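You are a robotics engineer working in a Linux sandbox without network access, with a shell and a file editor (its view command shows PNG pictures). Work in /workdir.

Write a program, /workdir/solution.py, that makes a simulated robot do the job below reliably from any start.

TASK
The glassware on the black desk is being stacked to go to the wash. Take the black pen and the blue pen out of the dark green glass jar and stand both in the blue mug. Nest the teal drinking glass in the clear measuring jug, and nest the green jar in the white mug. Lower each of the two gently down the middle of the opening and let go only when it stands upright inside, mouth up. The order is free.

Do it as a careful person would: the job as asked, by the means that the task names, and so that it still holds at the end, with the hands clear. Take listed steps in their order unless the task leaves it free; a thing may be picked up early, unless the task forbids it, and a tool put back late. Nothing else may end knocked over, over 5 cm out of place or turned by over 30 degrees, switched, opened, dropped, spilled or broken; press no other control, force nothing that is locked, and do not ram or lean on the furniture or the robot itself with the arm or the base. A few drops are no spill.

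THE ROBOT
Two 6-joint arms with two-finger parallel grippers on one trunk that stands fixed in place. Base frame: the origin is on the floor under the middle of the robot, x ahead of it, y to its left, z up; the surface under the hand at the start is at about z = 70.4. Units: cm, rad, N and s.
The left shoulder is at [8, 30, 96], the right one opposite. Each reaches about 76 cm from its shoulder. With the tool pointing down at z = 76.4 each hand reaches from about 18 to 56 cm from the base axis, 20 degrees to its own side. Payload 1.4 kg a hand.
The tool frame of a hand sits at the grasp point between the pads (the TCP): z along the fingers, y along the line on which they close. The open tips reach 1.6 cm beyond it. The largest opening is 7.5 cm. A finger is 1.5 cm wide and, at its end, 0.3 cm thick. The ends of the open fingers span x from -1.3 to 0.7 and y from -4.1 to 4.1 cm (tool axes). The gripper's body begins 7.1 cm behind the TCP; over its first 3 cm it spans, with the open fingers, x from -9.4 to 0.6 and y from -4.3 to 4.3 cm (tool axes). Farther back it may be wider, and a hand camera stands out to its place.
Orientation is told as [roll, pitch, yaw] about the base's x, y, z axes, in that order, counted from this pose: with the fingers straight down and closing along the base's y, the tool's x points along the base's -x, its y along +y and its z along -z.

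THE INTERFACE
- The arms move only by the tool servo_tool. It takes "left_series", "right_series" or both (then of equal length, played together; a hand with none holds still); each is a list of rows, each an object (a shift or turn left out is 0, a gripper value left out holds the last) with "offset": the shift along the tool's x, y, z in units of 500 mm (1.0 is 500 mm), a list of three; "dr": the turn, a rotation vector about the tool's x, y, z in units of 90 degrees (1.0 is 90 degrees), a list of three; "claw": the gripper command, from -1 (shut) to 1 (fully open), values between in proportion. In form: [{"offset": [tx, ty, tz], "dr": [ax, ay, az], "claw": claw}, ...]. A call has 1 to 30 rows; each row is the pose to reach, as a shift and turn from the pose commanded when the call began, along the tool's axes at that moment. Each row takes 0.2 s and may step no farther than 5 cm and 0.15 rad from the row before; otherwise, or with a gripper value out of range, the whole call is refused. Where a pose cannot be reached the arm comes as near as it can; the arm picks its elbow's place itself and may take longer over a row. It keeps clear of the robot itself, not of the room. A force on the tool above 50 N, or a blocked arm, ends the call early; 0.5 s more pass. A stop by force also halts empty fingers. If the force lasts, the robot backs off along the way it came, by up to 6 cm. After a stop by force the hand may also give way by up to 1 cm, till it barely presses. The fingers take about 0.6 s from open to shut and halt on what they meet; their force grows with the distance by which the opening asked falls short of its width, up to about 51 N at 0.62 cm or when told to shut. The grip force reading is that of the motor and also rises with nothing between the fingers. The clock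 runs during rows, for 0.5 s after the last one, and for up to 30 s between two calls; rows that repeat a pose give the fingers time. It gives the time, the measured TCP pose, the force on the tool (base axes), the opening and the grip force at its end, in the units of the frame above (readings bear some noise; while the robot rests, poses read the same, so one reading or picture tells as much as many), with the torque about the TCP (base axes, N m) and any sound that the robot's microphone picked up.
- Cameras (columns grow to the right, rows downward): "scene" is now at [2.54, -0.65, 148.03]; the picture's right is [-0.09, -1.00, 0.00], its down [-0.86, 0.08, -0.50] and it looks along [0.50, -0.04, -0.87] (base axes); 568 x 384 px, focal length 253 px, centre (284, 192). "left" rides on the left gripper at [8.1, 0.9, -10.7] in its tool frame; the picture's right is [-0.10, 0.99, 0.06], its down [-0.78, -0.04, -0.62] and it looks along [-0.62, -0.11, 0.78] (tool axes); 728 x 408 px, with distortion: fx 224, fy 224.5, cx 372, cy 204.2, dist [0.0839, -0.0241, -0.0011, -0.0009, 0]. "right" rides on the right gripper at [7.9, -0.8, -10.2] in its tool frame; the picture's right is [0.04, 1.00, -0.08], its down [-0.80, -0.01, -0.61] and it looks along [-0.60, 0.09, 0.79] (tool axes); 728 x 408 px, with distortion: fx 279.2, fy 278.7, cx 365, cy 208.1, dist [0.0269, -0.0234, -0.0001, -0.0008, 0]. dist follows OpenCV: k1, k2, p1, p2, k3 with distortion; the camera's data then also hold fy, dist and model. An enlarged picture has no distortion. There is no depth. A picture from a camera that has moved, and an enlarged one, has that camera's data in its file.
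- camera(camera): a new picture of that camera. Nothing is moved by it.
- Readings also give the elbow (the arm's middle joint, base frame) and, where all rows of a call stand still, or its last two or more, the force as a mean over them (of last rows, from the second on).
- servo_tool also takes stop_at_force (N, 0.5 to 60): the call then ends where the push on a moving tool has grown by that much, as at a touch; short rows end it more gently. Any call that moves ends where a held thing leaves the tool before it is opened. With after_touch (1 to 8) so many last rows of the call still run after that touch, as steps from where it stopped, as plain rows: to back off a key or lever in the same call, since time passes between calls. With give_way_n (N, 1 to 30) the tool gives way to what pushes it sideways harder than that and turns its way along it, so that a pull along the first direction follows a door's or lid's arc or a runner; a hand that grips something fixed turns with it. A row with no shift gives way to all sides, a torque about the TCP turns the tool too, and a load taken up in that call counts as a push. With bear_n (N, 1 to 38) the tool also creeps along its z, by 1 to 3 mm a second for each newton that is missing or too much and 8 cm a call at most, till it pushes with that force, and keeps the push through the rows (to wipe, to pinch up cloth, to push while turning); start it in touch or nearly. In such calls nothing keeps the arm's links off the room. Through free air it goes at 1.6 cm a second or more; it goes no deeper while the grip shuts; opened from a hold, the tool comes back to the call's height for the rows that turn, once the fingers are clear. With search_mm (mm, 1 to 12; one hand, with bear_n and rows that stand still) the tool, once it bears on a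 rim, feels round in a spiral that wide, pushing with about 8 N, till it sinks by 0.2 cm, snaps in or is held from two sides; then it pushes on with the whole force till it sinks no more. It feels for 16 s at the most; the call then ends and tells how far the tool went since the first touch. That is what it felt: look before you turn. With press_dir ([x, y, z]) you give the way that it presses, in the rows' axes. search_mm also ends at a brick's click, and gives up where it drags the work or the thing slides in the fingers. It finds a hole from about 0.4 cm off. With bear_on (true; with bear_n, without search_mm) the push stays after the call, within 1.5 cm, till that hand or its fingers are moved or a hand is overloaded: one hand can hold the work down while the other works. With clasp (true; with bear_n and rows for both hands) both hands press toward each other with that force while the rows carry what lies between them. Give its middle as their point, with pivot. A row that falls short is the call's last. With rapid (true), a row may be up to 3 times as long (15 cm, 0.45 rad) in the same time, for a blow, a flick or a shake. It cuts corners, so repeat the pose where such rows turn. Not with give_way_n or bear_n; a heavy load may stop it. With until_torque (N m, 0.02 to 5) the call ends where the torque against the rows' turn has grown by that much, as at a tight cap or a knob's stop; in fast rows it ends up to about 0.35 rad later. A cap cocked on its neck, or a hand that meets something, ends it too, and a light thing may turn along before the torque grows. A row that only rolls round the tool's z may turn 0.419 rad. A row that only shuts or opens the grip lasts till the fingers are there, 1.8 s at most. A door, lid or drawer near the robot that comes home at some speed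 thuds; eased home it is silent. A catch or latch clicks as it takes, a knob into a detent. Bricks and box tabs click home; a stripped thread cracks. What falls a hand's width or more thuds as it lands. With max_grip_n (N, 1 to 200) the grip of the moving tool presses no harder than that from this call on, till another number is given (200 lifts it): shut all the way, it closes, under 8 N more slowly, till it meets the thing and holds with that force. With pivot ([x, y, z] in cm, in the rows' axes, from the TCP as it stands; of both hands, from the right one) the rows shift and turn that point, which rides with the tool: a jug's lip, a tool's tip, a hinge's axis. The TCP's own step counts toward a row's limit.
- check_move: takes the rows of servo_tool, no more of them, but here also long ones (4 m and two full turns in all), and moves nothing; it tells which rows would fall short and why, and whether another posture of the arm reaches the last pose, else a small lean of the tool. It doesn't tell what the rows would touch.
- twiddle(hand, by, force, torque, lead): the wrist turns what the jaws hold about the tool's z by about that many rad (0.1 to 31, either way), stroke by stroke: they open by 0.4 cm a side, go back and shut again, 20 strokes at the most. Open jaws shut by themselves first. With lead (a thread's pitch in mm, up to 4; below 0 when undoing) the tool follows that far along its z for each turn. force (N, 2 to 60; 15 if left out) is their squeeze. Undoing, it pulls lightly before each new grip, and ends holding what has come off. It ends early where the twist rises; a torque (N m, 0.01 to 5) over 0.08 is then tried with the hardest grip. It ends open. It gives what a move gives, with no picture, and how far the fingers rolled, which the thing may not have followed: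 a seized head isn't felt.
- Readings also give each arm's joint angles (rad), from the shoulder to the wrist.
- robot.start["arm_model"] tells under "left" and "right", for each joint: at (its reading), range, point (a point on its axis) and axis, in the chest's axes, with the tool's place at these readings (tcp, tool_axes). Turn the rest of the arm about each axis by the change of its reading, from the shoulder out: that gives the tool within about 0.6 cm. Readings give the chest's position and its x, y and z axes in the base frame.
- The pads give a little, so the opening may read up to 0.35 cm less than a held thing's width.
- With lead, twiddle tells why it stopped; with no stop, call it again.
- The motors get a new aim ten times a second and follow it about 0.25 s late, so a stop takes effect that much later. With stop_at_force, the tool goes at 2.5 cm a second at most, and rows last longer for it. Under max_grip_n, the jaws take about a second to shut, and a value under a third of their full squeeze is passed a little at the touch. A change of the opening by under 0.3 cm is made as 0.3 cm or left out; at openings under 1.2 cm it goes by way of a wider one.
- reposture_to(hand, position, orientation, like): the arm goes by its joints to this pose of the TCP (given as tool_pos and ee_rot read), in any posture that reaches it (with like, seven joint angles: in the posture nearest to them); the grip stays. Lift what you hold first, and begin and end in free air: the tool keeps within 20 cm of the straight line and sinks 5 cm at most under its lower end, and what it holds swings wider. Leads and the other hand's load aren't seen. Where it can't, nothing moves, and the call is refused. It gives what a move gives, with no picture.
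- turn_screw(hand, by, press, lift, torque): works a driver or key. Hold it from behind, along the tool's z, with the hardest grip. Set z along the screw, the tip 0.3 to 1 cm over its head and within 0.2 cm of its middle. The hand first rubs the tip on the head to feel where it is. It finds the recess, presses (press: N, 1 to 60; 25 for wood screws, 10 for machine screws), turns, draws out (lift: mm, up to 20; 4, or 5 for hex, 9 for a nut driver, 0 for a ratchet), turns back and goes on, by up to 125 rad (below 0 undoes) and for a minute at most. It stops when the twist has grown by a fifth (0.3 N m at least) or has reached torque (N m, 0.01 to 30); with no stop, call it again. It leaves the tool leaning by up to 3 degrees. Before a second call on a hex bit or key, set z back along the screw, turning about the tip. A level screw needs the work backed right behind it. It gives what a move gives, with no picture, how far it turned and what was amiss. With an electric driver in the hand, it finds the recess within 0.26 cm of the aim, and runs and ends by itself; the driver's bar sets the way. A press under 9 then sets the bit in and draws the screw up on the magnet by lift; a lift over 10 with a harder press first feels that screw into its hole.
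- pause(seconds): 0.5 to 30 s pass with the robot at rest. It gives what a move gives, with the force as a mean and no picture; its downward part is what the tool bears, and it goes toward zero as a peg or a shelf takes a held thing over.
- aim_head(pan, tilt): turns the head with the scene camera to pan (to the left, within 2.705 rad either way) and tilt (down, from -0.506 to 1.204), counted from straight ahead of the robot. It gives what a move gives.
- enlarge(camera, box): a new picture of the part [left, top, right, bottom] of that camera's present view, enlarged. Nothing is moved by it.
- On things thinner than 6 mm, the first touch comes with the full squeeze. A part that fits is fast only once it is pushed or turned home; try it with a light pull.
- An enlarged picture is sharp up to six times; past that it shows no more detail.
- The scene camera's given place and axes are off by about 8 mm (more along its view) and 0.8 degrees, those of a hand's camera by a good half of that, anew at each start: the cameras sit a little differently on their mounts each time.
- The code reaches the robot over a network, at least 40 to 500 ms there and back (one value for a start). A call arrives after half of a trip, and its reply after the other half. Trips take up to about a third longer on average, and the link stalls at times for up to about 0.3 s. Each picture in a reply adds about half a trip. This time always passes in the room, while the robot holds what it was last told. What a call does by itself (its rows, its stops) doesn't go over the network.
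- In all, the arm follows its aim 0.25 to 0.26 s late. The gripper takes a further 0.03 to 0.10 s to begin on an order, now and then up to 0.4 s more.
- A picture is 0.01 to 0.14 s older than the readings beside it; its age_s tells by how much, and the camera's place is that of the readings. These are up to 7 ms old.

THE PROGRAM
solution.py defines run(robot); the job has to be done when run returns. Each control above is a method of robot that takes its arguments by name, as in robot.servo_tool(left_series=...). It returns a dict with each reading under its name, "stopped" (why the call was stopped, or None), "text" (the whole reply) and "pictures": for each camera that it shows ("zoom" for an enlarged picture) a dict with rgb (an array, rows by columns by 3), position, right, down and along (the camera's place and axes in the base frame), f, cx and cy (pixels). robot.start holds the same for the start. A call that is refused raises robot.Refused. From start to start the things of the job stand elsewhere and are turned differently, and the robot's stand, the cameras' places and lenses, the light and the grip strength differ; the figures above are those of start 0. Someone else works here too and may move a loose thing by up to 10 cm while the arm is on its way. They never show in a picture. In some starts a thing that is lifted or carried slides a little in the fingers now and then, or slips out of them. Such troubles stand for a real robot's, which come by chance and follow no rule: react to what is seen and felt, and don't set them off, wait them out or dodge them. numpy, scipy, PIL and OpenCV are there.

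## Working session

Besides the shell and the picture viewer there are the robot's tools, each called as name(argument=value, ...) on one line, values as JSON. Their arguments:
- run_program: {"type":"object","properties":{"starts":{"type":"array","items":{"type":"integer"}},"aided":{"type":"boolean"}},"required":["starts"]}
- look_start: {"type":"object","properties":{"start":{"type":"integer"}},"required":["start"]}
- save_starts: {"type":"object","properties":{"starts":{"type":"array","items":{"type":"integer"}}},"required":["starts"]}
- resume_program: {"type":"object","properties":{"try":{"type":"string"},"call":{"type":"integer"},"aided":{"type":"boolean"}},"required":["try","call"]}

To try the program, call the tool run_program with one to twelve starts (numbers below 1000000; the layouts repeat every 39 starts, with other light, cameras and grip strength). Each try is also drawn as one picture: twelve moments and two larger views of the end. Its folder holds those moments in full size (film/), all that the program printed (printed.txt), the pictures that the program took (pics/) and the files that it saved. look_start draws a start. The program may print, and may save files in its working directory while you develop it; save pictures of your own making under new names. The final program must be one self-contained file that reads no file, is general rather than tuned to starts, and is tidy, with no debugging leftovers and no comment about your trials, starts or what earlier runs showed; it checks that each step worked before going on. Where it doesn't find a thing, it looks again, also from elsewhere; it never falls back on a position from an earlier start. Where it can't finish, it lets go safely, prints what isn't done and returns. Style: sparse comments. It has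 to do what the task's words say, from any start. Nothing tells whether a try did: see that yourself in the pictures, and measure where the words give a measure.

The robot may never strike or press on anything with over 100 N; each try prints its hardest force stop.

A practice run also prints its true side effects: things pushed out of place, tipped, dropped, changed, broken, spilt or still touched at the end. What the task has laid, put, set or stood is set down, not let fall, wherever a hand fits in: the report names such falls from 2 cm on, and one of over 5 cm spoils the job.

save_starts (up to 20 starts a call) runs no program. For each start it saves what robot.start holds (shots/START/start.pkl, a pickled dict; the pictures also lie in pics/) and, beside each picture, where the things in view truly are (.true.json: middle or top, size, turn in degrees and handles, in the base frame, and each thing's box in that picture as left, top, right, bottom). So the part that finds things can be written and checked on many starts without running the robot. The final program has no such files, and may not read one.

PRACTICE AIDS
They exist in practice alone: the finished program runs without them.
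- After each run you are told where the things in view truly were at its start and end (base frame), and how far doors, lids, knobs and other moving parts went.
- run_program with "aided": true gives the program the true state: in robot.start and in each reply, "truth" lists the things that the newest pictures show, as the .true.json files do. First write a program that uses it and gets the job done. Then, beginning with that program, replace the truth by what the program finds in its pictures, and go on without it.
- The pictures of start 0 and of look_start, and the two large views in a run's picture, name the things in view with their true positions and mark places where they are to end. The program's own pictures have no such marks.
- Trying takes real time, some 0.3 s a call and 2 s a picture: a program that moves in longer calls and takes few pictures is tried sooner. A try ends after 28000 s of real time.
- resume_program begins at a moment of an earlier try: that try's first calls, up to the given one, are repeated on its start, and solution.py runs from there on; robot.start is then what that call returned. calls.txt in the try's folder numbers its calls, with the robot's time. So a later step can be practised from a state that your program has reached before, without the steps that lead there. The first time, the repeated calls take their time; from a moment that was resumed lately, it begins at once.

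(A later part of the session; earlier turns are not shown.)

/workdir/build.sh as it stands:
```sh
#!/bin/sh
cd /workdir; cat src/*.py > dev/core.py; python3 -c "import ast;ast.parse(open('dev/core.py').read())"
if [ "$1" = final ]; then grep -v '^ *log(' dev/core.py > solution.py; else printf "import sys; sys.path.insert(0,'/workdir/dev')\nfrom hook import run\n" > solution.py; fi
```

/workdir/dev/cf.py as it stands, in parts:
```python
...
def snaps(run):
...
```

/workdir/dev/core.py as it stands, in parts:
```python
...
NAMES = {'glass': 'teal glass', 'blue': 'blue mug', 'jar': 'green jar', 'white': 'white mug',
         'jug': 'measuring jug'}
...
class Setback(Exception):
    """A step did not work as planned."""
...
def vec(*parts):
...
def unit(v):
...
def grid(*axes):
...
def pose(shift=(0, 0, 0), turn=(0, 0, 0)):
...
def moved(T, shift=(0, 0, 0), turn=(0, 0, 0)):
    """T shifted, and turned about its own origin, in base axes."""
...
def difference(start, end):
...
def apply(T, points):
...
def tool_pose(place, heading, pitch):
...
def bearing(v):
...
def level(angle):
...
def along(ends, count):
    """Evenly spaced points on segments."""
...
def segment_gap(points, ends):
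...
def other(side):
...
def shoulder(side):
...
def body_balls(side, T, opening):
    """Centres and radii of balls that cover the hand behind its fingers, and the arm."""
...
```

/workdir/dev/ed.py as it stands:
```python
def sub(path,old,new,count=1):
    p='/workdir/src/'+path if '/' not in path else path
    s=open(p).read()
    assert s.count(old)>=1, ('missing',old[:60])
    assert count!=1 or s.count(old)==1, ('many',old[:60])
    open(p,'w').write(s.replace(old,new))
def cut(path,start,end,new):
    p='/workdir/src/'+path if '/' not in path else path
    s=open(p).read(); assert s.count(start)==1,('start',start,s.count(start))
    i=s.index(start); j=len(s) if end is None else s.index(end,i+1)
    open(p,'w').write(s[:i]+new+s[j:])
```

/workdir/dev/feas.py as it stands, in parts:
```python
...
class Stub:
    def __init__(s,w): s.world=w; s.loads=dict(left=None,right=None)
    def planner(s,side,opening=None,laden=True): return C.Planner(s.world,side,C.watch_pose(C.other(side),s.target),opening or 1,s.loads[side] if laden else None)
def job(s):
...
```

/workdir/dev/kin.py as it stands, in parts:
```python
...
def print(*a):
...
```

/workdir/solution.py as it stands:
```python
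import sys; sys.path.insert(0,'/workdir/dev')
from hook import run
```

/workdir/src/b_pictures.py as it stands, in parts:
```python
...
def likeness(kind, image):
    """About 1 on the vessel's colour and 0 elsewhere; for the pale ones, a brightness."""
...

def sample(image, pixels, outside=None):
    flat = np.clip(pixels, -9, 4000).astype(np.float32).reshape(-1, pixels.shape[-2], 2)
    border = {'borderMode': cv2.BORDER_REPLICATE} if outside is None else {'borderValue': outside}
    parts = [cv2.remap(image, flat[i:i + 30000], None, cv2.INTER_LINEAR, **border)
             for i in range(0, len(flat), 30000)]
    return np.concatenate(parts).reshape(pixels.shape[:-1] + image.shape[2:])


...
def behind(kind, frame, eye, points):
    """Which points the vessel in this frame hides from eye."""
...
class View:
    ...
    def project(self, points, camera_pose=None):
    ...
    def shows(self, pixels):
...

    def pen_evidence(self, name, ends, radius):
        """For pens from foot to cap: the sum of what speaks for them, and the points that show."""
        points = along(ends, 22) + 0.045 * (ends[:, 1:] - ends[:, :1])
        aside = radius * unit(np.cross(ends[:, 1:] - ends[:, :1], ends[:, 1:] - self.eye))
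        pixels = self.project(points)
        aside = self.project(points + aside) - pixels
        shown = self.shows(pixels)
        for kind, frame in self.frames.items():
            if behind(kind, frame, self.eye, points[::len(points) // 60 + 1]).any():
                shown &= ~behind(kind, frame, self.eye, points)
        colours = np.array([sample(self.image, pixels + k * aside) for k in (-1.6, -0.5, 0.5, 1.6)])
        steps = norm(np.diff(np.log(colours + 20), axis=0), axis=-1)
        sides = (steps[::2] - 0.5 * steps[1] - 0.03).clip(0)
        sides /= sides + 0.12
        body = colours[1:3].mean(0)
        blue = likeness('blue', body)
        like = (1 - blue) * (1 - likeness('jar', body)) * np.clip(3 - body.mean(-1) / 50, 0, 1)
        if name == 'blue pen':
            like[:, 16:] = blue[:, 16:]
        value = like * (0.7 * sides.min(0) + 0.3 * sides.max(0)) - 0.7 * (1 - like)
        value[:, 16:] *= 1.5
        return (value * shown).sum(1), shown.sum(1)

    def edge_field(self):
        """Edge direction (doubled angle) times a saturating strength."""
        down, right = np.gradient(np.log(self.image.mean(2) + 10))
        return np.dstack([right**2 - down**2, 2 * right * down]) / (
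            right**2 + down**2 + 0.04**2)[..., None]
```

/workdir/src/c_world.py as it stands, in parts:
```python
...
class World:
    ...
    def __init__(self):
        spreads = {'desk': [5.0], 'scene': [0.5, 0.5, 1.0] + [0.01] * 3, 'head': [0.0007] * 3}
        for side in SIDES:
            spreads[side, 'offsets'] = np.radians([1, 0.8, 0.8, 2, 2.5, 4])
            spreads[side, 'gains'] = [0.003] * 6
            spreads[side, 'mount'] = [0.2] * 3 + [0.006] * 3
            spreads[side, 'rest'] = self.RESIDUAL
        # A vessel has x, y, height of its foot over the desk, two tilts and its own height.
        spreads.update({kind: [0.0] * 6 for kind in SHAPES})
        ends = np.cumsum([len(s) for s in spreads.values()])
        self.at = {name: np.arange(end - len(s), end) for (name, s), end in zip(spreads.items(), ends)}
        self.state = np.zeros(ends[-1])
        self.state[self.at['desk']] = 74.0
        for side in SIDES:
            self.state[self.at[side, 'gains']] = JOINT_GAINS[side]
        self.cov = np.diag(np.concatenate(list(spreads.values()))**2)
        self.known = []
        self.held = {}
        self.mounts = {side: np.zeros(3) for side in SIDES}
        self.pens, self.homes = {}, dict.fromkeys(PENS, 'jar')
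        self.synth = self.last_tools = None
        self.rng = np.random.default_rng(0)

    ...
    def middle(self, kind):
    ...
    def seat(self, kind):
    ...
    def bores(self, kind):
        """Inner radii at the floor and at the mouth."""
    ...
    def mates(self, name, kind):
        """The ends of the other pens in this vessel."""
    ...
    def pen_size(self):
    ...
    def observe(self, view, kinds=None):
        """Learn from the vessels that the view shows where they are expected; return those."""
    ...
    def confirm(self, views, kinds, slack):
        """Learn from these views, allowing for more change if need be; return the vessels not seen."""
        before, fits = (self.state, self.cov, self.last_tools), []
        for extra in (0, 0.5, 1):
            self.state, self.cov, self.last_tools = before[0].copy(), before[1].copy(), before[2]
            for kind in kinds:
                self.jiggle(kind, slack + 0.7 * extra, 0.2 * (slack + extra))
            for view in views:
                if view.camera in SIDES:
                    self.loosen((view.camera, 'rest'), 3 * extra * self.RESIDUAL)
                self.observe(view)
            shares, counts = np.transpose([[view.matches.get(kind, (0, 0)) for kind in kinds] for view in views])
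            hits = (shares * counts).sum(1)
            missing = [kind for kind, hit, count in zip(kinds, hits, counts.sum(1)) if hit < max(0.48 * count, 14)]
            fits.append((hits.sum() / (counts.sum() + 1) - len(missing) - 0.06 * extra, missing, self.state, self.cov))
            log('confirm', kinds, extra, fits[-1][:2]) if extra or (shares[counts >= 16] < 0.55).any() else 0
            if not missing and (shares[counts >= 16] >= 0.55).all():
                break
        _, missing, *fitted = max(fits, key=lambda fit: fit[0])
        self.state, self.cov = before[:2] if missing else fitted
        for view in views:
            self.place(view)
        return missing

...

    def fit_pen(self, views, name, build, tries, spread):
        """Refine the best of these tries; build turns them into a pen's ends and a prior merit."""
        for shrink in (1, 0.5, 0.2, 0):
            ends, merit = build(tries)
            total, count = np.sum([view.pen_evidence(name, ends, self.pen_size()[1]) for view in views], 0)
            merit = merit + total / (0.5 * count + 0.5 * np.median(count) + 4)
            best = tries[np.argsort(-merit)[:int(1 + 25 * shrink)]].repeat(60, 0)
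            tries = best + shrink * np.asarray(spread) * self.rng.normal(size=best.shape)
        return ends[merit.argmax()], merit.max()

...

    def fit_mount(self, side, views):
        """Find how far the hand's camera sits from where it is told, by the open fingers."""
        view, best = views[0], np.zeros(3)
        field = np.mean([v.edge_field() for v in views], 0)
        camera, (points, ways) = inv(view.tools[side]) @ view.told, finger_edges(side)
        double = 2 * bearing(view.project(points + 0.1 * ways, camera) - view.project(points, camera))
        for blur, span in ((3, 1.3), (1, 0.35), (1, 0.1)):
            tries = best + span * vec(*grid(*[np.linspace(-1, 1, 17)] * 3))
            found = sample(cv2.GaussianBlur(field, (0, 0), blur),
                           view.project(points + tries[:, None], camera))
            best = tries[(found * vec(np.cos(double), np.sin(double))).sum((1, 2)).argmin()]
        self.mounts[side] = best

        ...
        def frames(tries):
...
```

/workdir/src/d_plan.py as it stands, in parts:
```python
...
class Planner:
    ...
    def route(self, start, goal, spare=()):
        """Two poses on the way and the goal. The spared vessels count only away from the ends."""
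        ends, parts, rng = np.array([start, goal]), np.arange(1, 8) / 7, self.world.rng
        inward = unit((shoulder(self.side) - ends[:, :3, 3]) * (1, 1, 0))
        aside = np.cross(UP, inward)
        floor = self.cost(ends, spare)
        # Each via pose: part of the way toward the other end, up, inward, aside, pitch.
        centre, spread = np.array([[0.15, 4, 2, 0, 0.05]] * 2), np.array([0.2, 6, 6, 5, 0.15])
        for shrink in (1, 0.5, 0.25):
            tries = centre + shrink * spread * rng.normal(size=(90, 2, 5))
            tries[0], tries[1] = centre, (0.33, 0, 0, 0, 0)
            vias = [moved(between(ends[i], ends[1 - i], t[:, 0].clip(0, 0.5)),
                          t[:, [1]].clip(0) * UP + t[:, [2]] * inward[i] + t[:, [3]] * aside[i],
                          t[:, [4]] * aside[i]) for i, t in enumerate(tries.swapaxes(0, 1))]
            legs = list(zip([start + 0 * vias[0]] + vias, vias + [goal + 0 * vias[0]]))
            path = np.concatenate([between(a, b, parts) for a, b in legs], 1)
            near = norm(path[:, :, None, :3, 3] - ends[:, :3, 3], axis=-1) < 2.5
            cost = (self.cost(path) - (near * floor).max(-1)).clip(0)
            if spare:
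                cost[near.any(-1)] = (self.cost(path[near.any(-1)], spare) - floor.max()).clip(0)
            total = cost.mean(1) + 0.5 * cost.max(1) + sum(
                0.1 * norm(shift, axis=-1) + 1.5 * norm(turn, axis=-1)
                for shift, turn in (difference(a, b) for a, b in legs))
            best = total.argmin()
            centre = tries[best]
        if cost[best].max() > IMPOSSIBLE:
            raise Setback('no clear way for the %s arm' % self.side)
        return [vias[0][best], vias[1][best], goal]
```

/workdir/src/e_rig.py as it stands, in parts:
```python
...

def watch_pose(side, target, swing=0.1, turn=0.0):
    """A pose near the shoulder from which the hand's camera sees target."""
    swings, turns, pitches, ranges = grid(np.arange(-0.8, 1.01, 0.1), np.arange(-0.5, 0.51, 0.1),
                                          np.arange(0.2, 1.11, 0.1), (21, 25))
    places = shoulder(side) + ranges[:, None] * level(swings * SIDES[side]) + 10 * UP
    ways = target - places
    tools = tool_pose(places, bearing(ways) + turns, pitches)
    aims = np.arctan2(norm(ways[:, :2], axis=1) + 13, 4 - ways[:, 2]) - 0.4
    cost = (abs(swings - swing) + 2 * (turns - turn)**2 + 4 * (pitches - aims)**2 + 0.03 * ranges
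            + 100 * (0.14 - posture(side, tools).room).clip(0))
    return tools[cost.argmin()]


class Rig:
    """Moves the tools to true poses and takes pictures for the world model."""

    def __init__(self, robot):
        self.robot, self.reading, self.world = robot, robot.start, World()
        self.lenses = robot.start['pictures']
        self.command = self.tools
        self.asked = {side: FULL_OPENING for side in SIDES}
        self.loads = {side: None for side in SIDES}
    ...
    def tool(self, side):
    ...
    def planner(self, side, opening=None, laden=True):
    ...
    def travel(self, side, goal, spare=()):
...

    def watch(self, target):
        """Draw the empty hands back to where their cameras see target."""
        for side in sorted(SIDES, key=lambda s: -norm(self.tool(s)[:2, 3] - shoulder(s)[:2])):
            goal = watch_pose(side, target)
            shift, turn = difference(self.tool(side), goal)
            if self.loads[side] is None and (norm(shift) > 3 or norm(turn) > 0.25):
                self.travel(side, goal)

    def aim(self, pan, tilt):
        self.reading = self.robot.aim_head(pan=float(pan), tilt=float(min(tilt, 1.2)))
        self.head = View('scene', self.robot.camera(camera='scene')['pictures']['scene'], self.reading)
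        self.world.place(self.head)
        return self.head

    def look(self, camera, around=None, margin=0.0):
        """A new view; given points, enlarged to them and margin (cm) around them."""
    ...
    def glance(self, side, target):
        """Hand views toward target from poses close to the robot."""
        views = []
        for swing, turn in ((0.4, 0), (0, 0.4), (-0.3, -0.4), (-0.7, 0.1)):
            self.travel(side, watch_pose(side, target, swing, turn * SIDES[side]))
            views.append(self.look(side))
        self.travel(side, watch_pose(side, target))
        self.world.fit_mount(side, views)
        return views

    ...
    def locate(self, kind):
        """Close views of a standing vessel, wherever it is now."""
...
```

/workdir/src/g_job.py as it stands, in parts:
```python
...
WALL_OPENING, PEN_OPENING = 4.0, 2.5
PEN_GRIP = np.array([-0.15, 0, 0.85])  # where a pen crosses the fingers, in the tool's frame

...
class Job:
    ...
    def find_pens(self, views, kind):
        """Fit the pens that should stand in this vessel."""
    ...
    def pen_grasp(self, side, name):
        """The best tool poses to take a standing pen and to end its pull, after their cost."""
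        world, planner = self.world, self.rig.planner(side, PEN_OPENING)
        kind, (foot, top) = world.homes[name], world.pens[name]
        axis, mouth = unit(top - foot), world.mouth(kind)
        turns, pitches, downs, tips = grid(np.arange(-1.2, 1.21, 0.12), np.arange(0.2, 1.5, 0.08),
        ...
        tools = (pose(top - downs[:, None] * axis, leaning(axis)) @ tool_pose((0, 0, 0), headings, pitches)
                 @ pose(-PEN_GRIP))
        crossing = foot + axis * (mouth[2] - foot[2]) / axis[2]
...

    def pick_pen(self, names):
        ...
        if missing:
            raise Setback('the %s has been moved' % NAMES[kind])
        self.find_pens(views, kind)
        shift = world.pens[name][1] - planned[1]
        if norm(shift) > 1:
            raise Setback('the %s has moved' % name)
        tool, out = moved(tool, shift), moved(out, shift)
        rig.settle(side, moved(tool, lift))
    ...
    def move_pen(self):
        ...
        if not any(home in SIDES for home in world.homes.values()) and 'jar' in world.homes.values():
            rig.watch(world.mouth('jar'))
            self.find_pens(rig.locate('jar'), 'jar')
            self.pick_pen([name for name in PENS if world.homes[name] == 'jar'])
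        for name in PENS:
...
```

View /workdir/v/m.png

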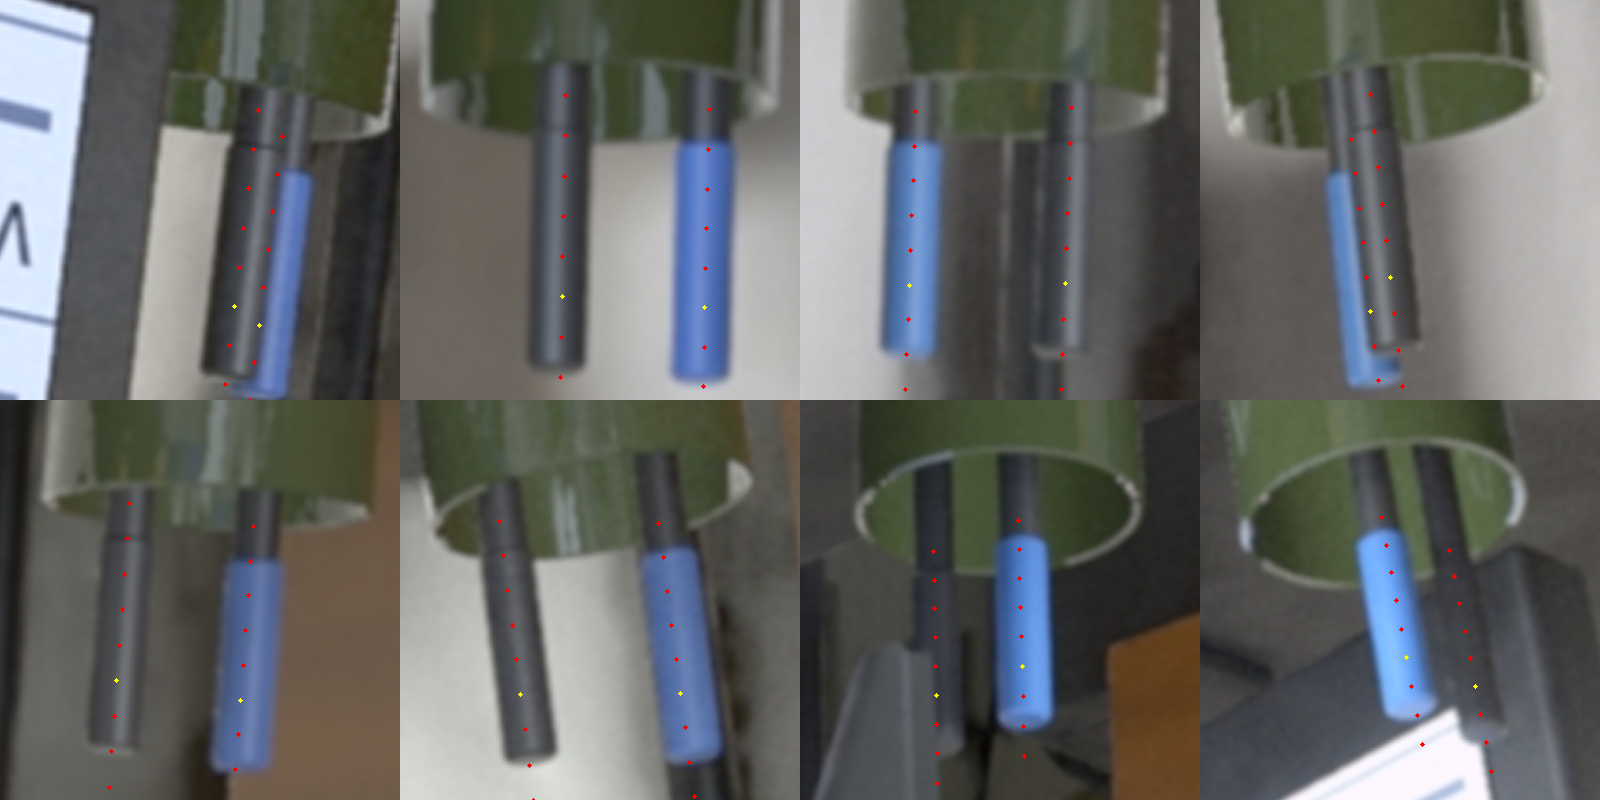

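```bash
cd /workdir/dev; python3 - <<'EOF'
from ed import *
cut('b_pictures.py','    def pen_evidence','    def edge_field','''    def pen_evidence(self, name, ends, radius, mates=()):
        """For pens from foot to cap: the sum of what speaks for them, and how much of them shows."""
        axes = ends[:, 1:] - ends[:, :1]
        points = ends[:, :1] + np.r_[np.linspace(0.06, 0.78, 14), np.linspace(0.82, 1.07, 7)][:, None] * axes
        sight = unit(ends[:, 1:] - self.eye)
        aside = unit(np.cross(axes, sight))
        tips = ends[:, :1] + 1.09 * axes + np.cross(sight, aside) * (
            radius * abs((sight * unit(axes)).sum(-1, keepdims=True)) + np.c_[[-0.15, -0.45, 0.15, 0.45]])
        pixels, tips = self.project(points), self.project(tips)
        aside = self.project(points + radius * aside) - pixels
        shown = self.shows(pixels)
        for kind, frame in self.frames.items():
            if behind(kind, frame, self.eye, points[::len(points) // 60 + 1]).any():
                shown &= ~behind(kind, frame, self.eye, points)
        for foot, top in mates:
            shown &= ((segment_gap(pixels, self.project(np.array([foot, 1.09 * top - 0.09 * foot])))
                       > 1.3 * norm(aside, axis=-1)) | (norm(ends[:, 1:] - self.eye, axis=-1) < norm(top - self.eye)))
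        colours = np.array([sample(self.image, pixels + k * aside) for k in (-1.6, -0.5, 0.5, 1.6)])
        steps = norm(np.diff(np.log(colours + 20), axis=0), axis=-1)
        sides = saturated(steps[::2] - 0.5 * steps[1])
        body = colours[1:3].mean(0)
        blue = likeness('blue', body)
        like = (1 - blue) * (1 - likeness('jar', body)) * np.clip(3 - body.mean(-1) / 50, 0, 1)
        if name == 'blue pen':
            like[:, 14:] = blue[:, 14:]
        value = like * (0.7 * sides.min(0) + 0.3 * sides.max(0)) - 0.7 * (1 - like)
        end = saturated(norm(np.subtract(*np.split(np.log(sample(self.image, tips) + 20), 2, 1)), axis=-1))
        end_shown = 4 * shown[:, -1] * self.shows(tips).all(1)
        return ((value * shown).sum(1) + end_shown * (1.5 * end.mean(1) - 0.5) * value[:, -3:].mean(1).clip(0.2),
                shown.sum(1) + end_shown)

''')
sub('b_pictures.py','def sample(image','''def saturated(step):
    step = (step - 0.03).clip(0)
    return step / (step + 0.12)


def sample(image''')
cut('c_world.py','    def fit_pen(','    def fit_mount(','''    def fit_pen(self, views, name, build, tries, spread, mates=()):
        """Refine the best of these tries; build turns them into a pen's ends and a prior merit."""
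        radius = self.pen_size()[1]
        for shrink in (1, 0.5, 0.2, 0):
            ends, merit = build(tries)
            total, count = np.sum([view.pen_evidence(name, ends, radius, mates) for view in views], 0)
            merit = merit + total / (0.7 * count + 0.3 * np.median(count) + 3) - sum(
                segment_gap(along(ends, 8)[:, 5:], mate).min(1) < 1.5 * radius for mate in mates)
            best = tries[np.argsort(-merit)[:int(1 + 25 * shrink)]].repeat(60, 0)
            tries = best + shrink * np.asarray(spread) * self.rng.normal(size=best.shape)
        return ends[merit.argmax()], merit.max()

    def standing_pen(self, views, name, kind):
        """The best fit for a pen that stands in this vessel, and its merit."""
        length, radius = self.pen_size()
        room, centres = self.bores(kind) - radius + 0.15, np.array([self.seat(kind), self.mouth(kind)])

        def build(tries):
            offsets = tries / np.maximum(norm(tries, axis=-1) / room, 1)[..., None]
            ends = centres + vec(offsets[..., 0], offsets[..., 1], 0)
            ends[:, 1] = ends[:, 0] + length * unit(ends[:, 1] - ends[:, 0])
            # A pen at rest mostly stands upright or leans on the rim.
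            unrest = np.minimum(norm(offsets[:, 1] - offsets[:, 0], axis=1), room[1] - norm(offsets[:, 1], axis=1))
            return ends, -0.05 * unrest.clip(0.1, 0.8)

        return self.fit_pen(views, name, build, self.rng.uniform(-1, 1, (6000, 2, 2)) * room[:, None],
                            [[0.7], [0.25]], self.mates(name, kind))

    def sighted_pen(self, view, name):
        """The best fit for a known pen, shifted across the view's line of sight, and its merit."""
        ends = self.pens[name]
        sight = unit(ends[1] - view.eye)

        def build(tries):
            shifts = tries - np.outer(tries @ sight, sight)
            return ends + shifts[:, None], -0.1 * (shifts**2).sum(1)

        return self.fit_pen([view], name, build, 0.6 * self.rng.normal(size=(800, 3)), 0.15)

    def held_pen(self, views, name, tool, grip):
        """The best fit for a pen that may have slid or swung between the fingers, and its merit."""
        spread = np.array([0.3, 0.1, 0.4, 0.1])

        def build(tries):
            slips = pose(tries[:, :3], vec(0, tries[:, 3], 0))
            return apply(tool @ slips, grip), -0.02 * norm(tries / spread, axis=1)

        return self.fit_pen(views, name, build, 2 * spread * self.rng.normal(size=(2500, 4)), spread / 3)

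''')
cut('e_rig.py','def watch_pose(','class Rig:','''def perch(side, swing=0.1):
    """A place for a watching hand, close to its shoulder."""
    return shoulder(side) + 21 * level(swing * SIDES[side]) + 10 * UP


''')
cut('e_rig.py','    def watch(self','    def aim(','''    def peer(self, side, target, place, turn=0.0):
        """Bring a hand near place, with its camera on target and its arm out of the head's view."""
        offset = place - shoulder(side)
        swings, outs, ups, turns, dips = grid(np.arange(-1.5, 1.51, 0.1), (-4, 0, 4), (0, 5),
                                              np.arange(-0.5, 0.51, 0.1), (-0.2, 0, 0.2))
        places = (shoulder(side) + np.maximum(norm(offset[:2]) + outs, 21)[:, None] * level(swings)
                  + (offset[2] + ups)[:, None] * UP)
        ways = target - places
        aims = np.arctan2(norm(ways[:, :2], axis=1) + 13, 4 - ways[:, 2]) - 0.4
        tools = tool_pose(places, bearing(ways) + turns, aims + dips)
        centres, radii = body_balls(side, tools, FULL_OPENING)
        clear = (segment_gap(centres, np.array([self.head.eye, target])) - radii).min(-1)
        cost = (norm(places - place, axis=1) + 40 * (turns - turn)**2 + 80 * dips**2
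                + 30 * (1 - clear / 6).clip(0, 1) + 3 * self.planner(side).cost(tools))
        shift, turn = difference(self.tool(side), tools[cost.argmin()])
        if norm(shift) > 3 or norm(turn) > 0.25:
            self.travel(side, tools[cost.argmin()])

    def watch(self, target, swing=0.1):
        """Draw the empty hands back to where their cameras see target."""
        for side in sorted(SIDES, key=lambda s: -norm(self.tool(s)[:2, 3] - shoulder(s)[:2])):
            if self.loads[side] is None:
                self.peer(side, target, perch(side, swing))

''')
sub('e_rig.py','''            self.travel(side, watch_pose(side, target, swing, turn * SIDES[side]))
            views.append(self.look(side))
        self.travel(side, watch_pose(side, target))
''','''            self.peer(side, target, perch(side, swing), turn * SIDES[side], 0)
            views.append(self.look(side))
        self.peer(side, target, perch(side))
''')
sub('e_rig.py','def peer(self, side, target, place, turn=0.0):','def peer(self, side, target, place, turn=0.0, shyness=30):')
sub('e_rig.py','+ 30 * (1 - clear / 6)','+ shyness * (1 - clear / 6)')
sub('e_rig.py','''            for side in SIDES:
                if swing is not None and self.loads[side] is None:
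                    self.travel(side, watch_pose(side, world.foot(kind), swing))
''','''            if swing is not None:
                self.watch(world.foot(kind), swing)
''')
s=open('/workdir/src/e_rig.py').read().rstrip('\n')+'''

    def circle(self, kind):
        """Views of a vessel's mouth from all cameras, with two close ones from either side."""
        world = self.world
        self.watch(world.mouth(kind))
        views, mouth = self.locate(kind), world.mouth(kind)
        side = min(SIDES, key=lambda s: norm(mouth - shoulder(s)))
        for turn in (-0.5, 0.5):
            self.peer(side, mouth, mouth - 17 * level(bearing(mouth - shoulder(side)) + turn) + 13 * UP, 0, 0)
            views.append(self.look(side, [world.foot(kind), mouth + 6 * UP], 6))
        if world.confirm(views[-2:], [kind], 0.05):
            raise Setback('the %s has been moved' % NAMES[kind])
        return views


'''
open('/workdir/src/e_rig.py','w').write(s)
cut('g_job.py','''        self.find_pens(views, kind)
        shift =''','''        tool, out = moved(tool, shift)''','''        ends, merit = world.sighted_pen(views[-1], name)
        shift = ends[1] - planned[1]
        if merit < PEN_SEEN or norm(shift) > 1.3:
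            raise Setback('the %s has moved' % name)
''')
sub('g_job.py','''            rig.watch(world.mouth('jar'))
            self.find_pens(rig.locate('jar'), 'jar')
''','''            self.find_pens(rig.circle('jar'), 'jar')
''')
sub('g_job.py','PEN_GRIP =','PEN_SEEN = 0.3\nPEN_GRIP =')
sub('d_plan.py',"            total = cost.mean(1) + 0.5 * cost.max(1) + sum(","            high = 0 if self.load is None else 0.15 * path[..., 2, 3].mean(1)\n            total = high + cost.mean(1) + 0.5 * cost.max(1) + sum(")
sub('d_plan.py',"for shrink in (1, 0.5, 0.25):","for shrink in (1, 0.6, 0.35, 0.2):")
# each view keeps the pose that was fitted for it
sub('c_world.py','''                self.observe(view)
            shares, counts''','''                self.observe(view)
            shares, counts''')
EOF
grep -n "confirm" -A26 ../src/c_world.py | sed -n 1,30p
```

```text
248:    def confirm(self, views, kinds, slack):
249-        """Learn from these views, allowing for more change if need be; return the vessels not seen."""
250-        before, fits = (self.state, self.cov, self.last_tools), []
251-        for extra in (0, 0.5, 1):
252-            self.state, self.cov, self.last_tools = before[0].copy(), before[1].copy(), before[2]
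253-            for kind in kinds:
254-                self.jiggle(kind, slack + 0.7 * extra, 0.2 * (slack + extra))
255-            for view in views:
256-                if view.camera in SIDES:
257-                    self.loosen((view.camera, 'rest'), 3 * extra * self.RESIDUAL)
258-                self.observe(view)
259-            shares, counts = np.transpose([[view.matches.get(kind, (0, 0)) for kind in kinds] for view in views])
260-            hits = (shares * counts).sum(1)
261-            missing = [kind for kind, hit, count in zip(kinds, hits, counts.sum(1)) if hit < max(0.48 * count, 14)]
262-            fits.append((hits.sum() / (counts.sum() + 1) - len(missing) - 0.06 * extra, missing, self.state, self.cov))
263:            log('confirm', kinds, extra, fits[-1][:2]) if extra or (shares[counts >= 16] < 0.55).any() else 0
264-            if not missing and (shares[counts >= 16] >= 0.55).all():
265-                break
266-        _, missing, *fitted = max(fits, key=lambda fit: fit[0])
267-        self.state, self.cov = before[:2] if missing else fitted
268-        for view in views:
269-            self.place(view)
270-        return missing
271-
272-    def candidates(self, view, kind):
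273-        """The likeliest (x, y, height) for a vessel that stands on the desk, best first."""
274-        shape = SHAPES[kind]
275-        sizes = [self.height(kind)] if kind in self.known else np.geomspace(shape.low, shape.high, 5)
276-        tries = vec(*grid(np.arange(12, 95, 0.7), np.arange(-90, 90, 0.7), sizes))
277-        body = vec(tries[:, 0], tries[:, 1], self.desk + 0.4 * tries[:, 2])
```

```bash
cd /workdir/dev; python3 - <<'EOF'
from ed import *
sub('e_rig.py','''        if world.confirm(views[-2:], [kind], 0.05):
            raise Setback('the %s has been moved' % NAMES[kind])
''','''            world.confirm(views[-1:], [kind], 0.05)
''')
sub('/workdir/dev/feas.py',"C.watch_pose(C.other(side),s.target)","C.tool_pose(C.perch(C.other(side)),0,.6)")
EOF
cd ..; sh build.sh; cd dev; cat > pt.py <<'EOF'
from cf import *
import os,time; os.chdir('/tmp'); ims=[]
for run in sys.argv[1:]:
    for i,w,vs,kinds,slack,calls in snaps(run):
        if kinds not in(['jar'],['blue']) or 'jar' in w.held: continue
        k=kinds[0]
        if w.confirm(vs,kinds,slack): continue
        T=[x for c in calls[i-3:i] for x in c[2]['truth']]
        jar=[x for x in T if x['name']=='pen jar']; pens=np.array([x['centre'] for x in T if x['name']=='pen'])
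        if not jar or not len(pens): continue
        pens=pens+w.middle('jar')-jar[0]['centre']; line=f'{run[4:]} {i} {k}'; t=time.time(); old=dict(w.pens); homes=dict(w.homes)
        if C.norm(vs[2].eye-w.mouth(k))<28 and k=='jar':
            for n in old:
                if homes[n]==k: e,m=w.sighted_pen(vs[2],n); line+=f' sighted {n[:4]} {m:.2f} {e[1]-old[n][1]}'
        else:
            w.pens={}
            for n in C.PENS:
                e,m=w.standing_pen(vs,n,k); d=e.mean(0)-pens; d=d[C.norm(d,axis=1).argmin()]
                if homes[n]==k: w.pens[n]=e; line+=f' | {n[:4]} {m:.2f} {d[:2].round(1)} lean {np.degrees(np.arccos(C.unit(e[1]-e[0])[2])):.0f}'
            for n in C.PENS:
                if homes[n]!=k: line+=f' | absent {n[:4]} {w.standing_pen(vs,n,k)[1]:.2f}'
        print(line,f'{time.time()-t:.0f}s')
EOF
(python3 pt.py 015_start6 015_start25 >/tmp/a.txt 2>&1 & python3 pt.py 015_start16 015_start2 > /tmp/b.txt 2>&1; wait); cat /tmp/a.txt /tmp/b.txt
```

```text
start6 137 jar | blue 0.70 [-0.7 -0.1] lean 0 | blac 0.59 [-0.5 -0.1] lean 0 1s
start6 141 jar sighted blue 0.59 [ 0.1   0.54 -0.37] sighted blac 0.39 [ 0.45  1.07 -0.46] 0s
start6 152 jar | blue 0.68 [-0.5  0. ] lean 1 | blac 0.60 [-0.5 -0. ] lean 0 1s
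start6 156 jar sighted blue 0.52 [ 0.43  0.82 -0.48] sighted blac 0.44 [-0.08 -0.2  -0.18] 0s
start6 162 jar | blue 0.68 [-0.6 -0.1] lean 0 | blac 0.61 [-0.1  0.4] lean 1 1s
start6 167 jar sighted blue 0.60 [ 0.09  0.36 -0.42] sighted blac 0.42 [ 0.2   0.4  -0.47] 0s
start6 189 blue | absent blue -0.19 | absent blac 0.29 2s
start6 193 blue | absent blue -0.16 | absent blac 0.28 2s
start6 207 blue | blac 0.63 [-0.2 -0.2] lean 13 | absent blue 0.27 1s
start6 210 jar | blue 0.71 [-0.6 -0.2] lean 1 | absent blac 0.29 1s
start6 214 jar sighted blue 0.65 [ 0.07  0.1  -0.08] 0s
start6 231 blue | blac 0.68 [ 0.5 -0.1] lean 10 | absent blue 0.24 1s
start6 235 blue | blac 0.65 [ 0.2 -0.2] lean 11 | absent blue 0.34 1s
start6 249 blue | blue 0.70 [-0.1 -0.6] lean 34 | blac 0.64 [-0.1 -0.2] lean 12 1s
start6 255 jar | absent blue -0.31 | absent blac 0.22 1s
start6 260 jar 0s
start25 147 jar | blue 0.56 [-0.  -0.1] lean 1 | blac 0.40 [0.9 0.1] lean 0 1s
start25 152 jar sighted blue 0.63 [-0.    0.03 -0.06] sighted blac 0.53 [-0.15 -0.77 -0.07] 0s
start25 158 jar | blue 0.54 [-0.3  0.1] lean 2 | blac 0.42 [1.  0.2] lean 1 1s
start25 163 jar sighted blue 0.64 [-0.02  0.04 -0.18] sighted blac 0.54 [-0.13 -0.71 -0.04] 0s
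start25 178 blue | absent blue -0.21 | absent blac 0.24 2s
start25 182 blue | absent blue -0.04 | absent blac 0.30 2s
start25 196 blue | blac 0.56 [-0.2 -0.2] lean 34 | absent blue 0.01 2s
start25 199 jar | blue 0.67 [-0.7 -0.1] lean 6 | absent blac 0.36 2s
start25 204 jar sighted blue 0.65 [-0.02 -0.02 -0.04] 0s
start25 222 blue | blac 0.56 [-0.3 -0.2] lean 34 | absent blue 0.03 1s
start25 226 blue | blac 0.53 [-0.1 -0.2] lean 34 | absent blue -0.07 1s
start25 240 blue | blue 0.62 [-0.2  0.2] lean 34 | blac 0.58 [-0.1 -0.2] lean 33 1s
start25 246 jar | absent blue -0.32 | absent blac 0.27 1s
start25 250 jar 0s
start16 117 jar | blue 0.55 [-0.1  0.3] lean 1 | blac 0.44 [0.3 0.3] lean 1 1s
start16 121 jar sighted blue 0.57 [-0.28  0.03 -0.09] sighted blac 0.40 [ 0.31 -0.01  0.48] 0s
start16 127 jar | blue 0.56 [-0.2  0.2] lean 0 | blac 0.27 [-1.1  0. ] lean 3 1s
start16 131 jar sighted blue 0.63 [-0.28  0.04  0.48] sighted blac 0.21 [-0.25  0.02  0.49] 0s
start16 135 jar | blue 0.57 [-0.1  0.1] lean 1 | blac 0.31 [0.3 0.6] lean 2 1s
start16 140 jar sighted blue 0.64 [-0.28  0.04  0.03] sighted blac 0.27 [-0.21  0.01  0.22] 0s
start16 144 jar | blue 0.57 [-0.2  0. ] lean 1 | blac 0.35 [-0.5  0.3] lean 21 1s
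start16 148 jar sighted blue 0.67 [-0.   -0.05 -0.1 ] sighted blac 0.37 [-0.22  0.66  0.37] 0s
start16 154 jar | blue 0.57 [-0.3 -0.1] lean 0 | blac 0.41 [ 0.7 -0.4] lean 18 1s
start16 159 jar sighted blue 0.62 [ 0.07 -0.24 -0.42] sighted blac 0.40 [-0.23  0.52  0.21] 0s
start2 190 jar | blue 0.70 [-0.6 -0.1] lean 2 | blac 0.48 [-0.3  0.1] lean 2 1s
start2 195 jar sighted blue 0.70 [-0.04  0.02 -0.08] sighted blac 0.49 [ 0.22  0.6  -0.09] 0s
start2 218 blue | absent blue 0.01 | absent blac 0.31 1s
start2 222 blue | absent blue 0.07 | absent blac 0.39 1s
start2 237 blue | blue 0.72 [-0.1  0.2] lean 15 | absent blac 0.34 1s
start2 240 jar | blac 0.51 [-0.2 -0. ] lean 1 | absent blue -0.01 1s
start2 245 jar sighted blac 0.52 [-0.03  0.04 -0.12] 0s
start2 262 blue | blue 0.70 [-0.1  0.2] lean 15 | absent blac 0.38 1s
start2 266 blue | blue 0.71 [-0.   0.2] lean 15 | absent blac 0.40 1s
start2 280 blue | blue 0.67 [-0.2  0.2] lean 15 | blac 0.60 [0.  0.3] lean 16 1s
start2 286 jar | absent blue -0.33 | absent blac 0.07 2s
start2 291 jar 0s
```

```bash
cd /workdir/dev; python3 - <<'EOF'
from ed import *
cut('b_pictures.py','''        blue = likeness('blue', body)
''','''        end = saturated(''','''        blue, tone = likeness('blue', body), np.log(body + 20)
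        like = np.clip(2 - np.ptp(tone, axis=-1) / 0.15, 0, 1) * np.clip(3 - body.mean(-1) / 50, 0, 1)
        if name == 'blue pen':
            like[:, 14:] = blue[:, 14:]
        else:
            usual = (tone[..., 1] * shown).sum(1, keepdims=True) / shown.sum(1, keepdims=True).clip(1)
            like *= np.clip(1.7 - abs(tone[..., 1] - usual) / 0.25, 0, 1)
        value = like * (0.85 * sides.min(0) + 0.15 * sides.max(0)) - 0.7 * (1 - like)
''')
EOF
cd ..; sh build.sh; cd dev
cat > ps.sh <<'EOF'
cat /tmp/a.txt /tmp/b.txt > /tmp/c.txt
for p in '| blue' '| blac' 'sighted blue' 'sighted blac' 'absent blue' 'absent blac'; do echo "$p: $(grep -oE "${p/|/\\|} [-0-9.]+" /tmp/c.txt | awk '{printf "%d ", $3*100}')"; done
grep -oE '\| blac [-0-9.]+ \[[^]]*\] lean [0-9]+' /tmp/c.txt | sed 's/| blac [-0-9.]* //; s/lean //; s/  */ /g' | tr '\n' ' '
EOF
(python3 pt.py 015_start6 015_start25 >/tmp/a.txt 2>&1 & python3 pt.py 015_start16 015_start2 > /tmp/b.txt 2>&1; wait); bash ps.sh
```

```text
| blue: 68 68 67 70 68 54 53 66 57 53 53 56 56 55 67 71 70 71 66 
| blac: 56 60 57 47 56 51 44 40 40 42 44 41 37 39 40 37 42 38 33 28 50 
sighted blue: 59 51 60 65 63 63 64 57 62 63 66 60 69 
sighted blac: 38 24 41 52 52 37 3 2 36 37 46 33 
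absent blue: -19 -17 21 20 35 -31 -23 -14 -1 -13 -6 -33 5 9 -4 -28 
absent blac: 5 8 36 19 7 11 35 20 30 28 22 30 22 5 
[-0.5 -0.1] 0 [-0. 0.3] 0 [-0. 0.4] 1 [-0.1 -0.2] 12 [-0.1 -0. ] 13 [ 0.5 -0. ] 12 [-0.1 -0.1] 14 [1.7 0.8] 12 [1.2 0.4] 8 [-0.3 -0.2] 33 [-0. -0.4] 33 [-0.3 -0.2] 34 [-0.2 -0.1] 33 [-0.6 -0.9] 5 [-0.9 0.7] 24 [-0.7 0.6] 23 [-0.5 0.3] 21 [ 0.7 -0.3] 17 [-0.1 0. ] 3 [-0.1 -0.1] 3 [0.5 1.2] 21 
```

```bash
cd /workdir/dev; python3 - <<'EOF'
from ed import *
cut('b_pictures.py','''        blue, tone = likeness('blue', body)''','''        end = saturated(''','''        blue = likeness('blue', body)
        like = (1 - blue) * (1 - likeness('jar', body)) * np.clip(3 - body.mean(-1) / 50, 0, 1)
        if name == 'blue pen':
            like[:, 14:] = blue[:, 14:]
        value = like * (0.9 * sides.min(0) + 0.1 * sides.max(0)) - 0.7 * (1 - like)
''')
EOF
cd ..; sh build.sh; cd dev
(python3 pt.py 015_start6 015_start25 >/tmp/a.txt 2>&1 & python3 pt.py 015_start16 015_start2 > /tmp/b.txt 2>&1; wait); bash ps.sh
```

```text
| blue: 69 68 67 70 69 55 51 66 61 54 54 56 56 55 69 71 71 70 65 
| blac: 57 57 59 59 67 62 59 39 40 53 52 49 55 42 32 30 33 38 45 51 56 
sighted blue: 59 51 60 64 63 63 64 57 62 63 67 62 69 
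sighted blac: 38 42 41 51 52 36 11 16 34 38 47 50 
absent blue: -19 -18 15 24 28 -31 -22 -8 -1 -1 -7 -32 -3 3 -1 -34 
absent blac: 25 25 34 19 23 28 34 26 28 34 30 37 37 3 
[-0.4 0. ] 1 [-0.4 0. ] 1 [-0.5 -0.1] 1 [-0.3 -0.1] 15 [-0.1 -0.1] 13 [ 0.2 -0.2] 11 [-0.2 -0.1] 13 [-0.3 -0. ] 1 [ 0.4 -0.3] 1 [-0.2 -0.2] 34 [-0.2 -0.2] 34 [-0.1 -0.2] 34 [-0.1 -0.3] 33 [0.2 0.1] 5 [-0.6 0.1] 19 [0.4 0.9] 1 [-0.4 0.3] 21 [ 0.6 -0.4] 18 [0. 0.] 2 [-0.2 -0. ] 1 [-0.3 -0.1] 16 
```

```bash
cd /workdir/dev; python3 - <<'EOF'
from ed import *
sub('g_job.py','''        shift = ends[1] - planned[1]
        if merit < PEN_SEEN or norm(shift) > 1.3:
''','''        shift = (ends[1] - planned[1]) * (merit > PEN_SEEN)
        if norm(shift) > 1.3:
''')
sub('g_job.py','''PEN_SEEN = 0.3
PEN_GRIP = np.array([-0.15, 0, 0.85])  # where a pen crosses the fingers, in the tool's frame
''','''PEN_SEEN = 0.25
''')
sub('g_job.py','@ pose(-PEN_GRIP))','@ pose(vec(0.15, 0, 0.6 * np.sin(pitches)**2 - 0.95)))')
EOF
cd ..; sh build.sh
```

```text
(no output)
```

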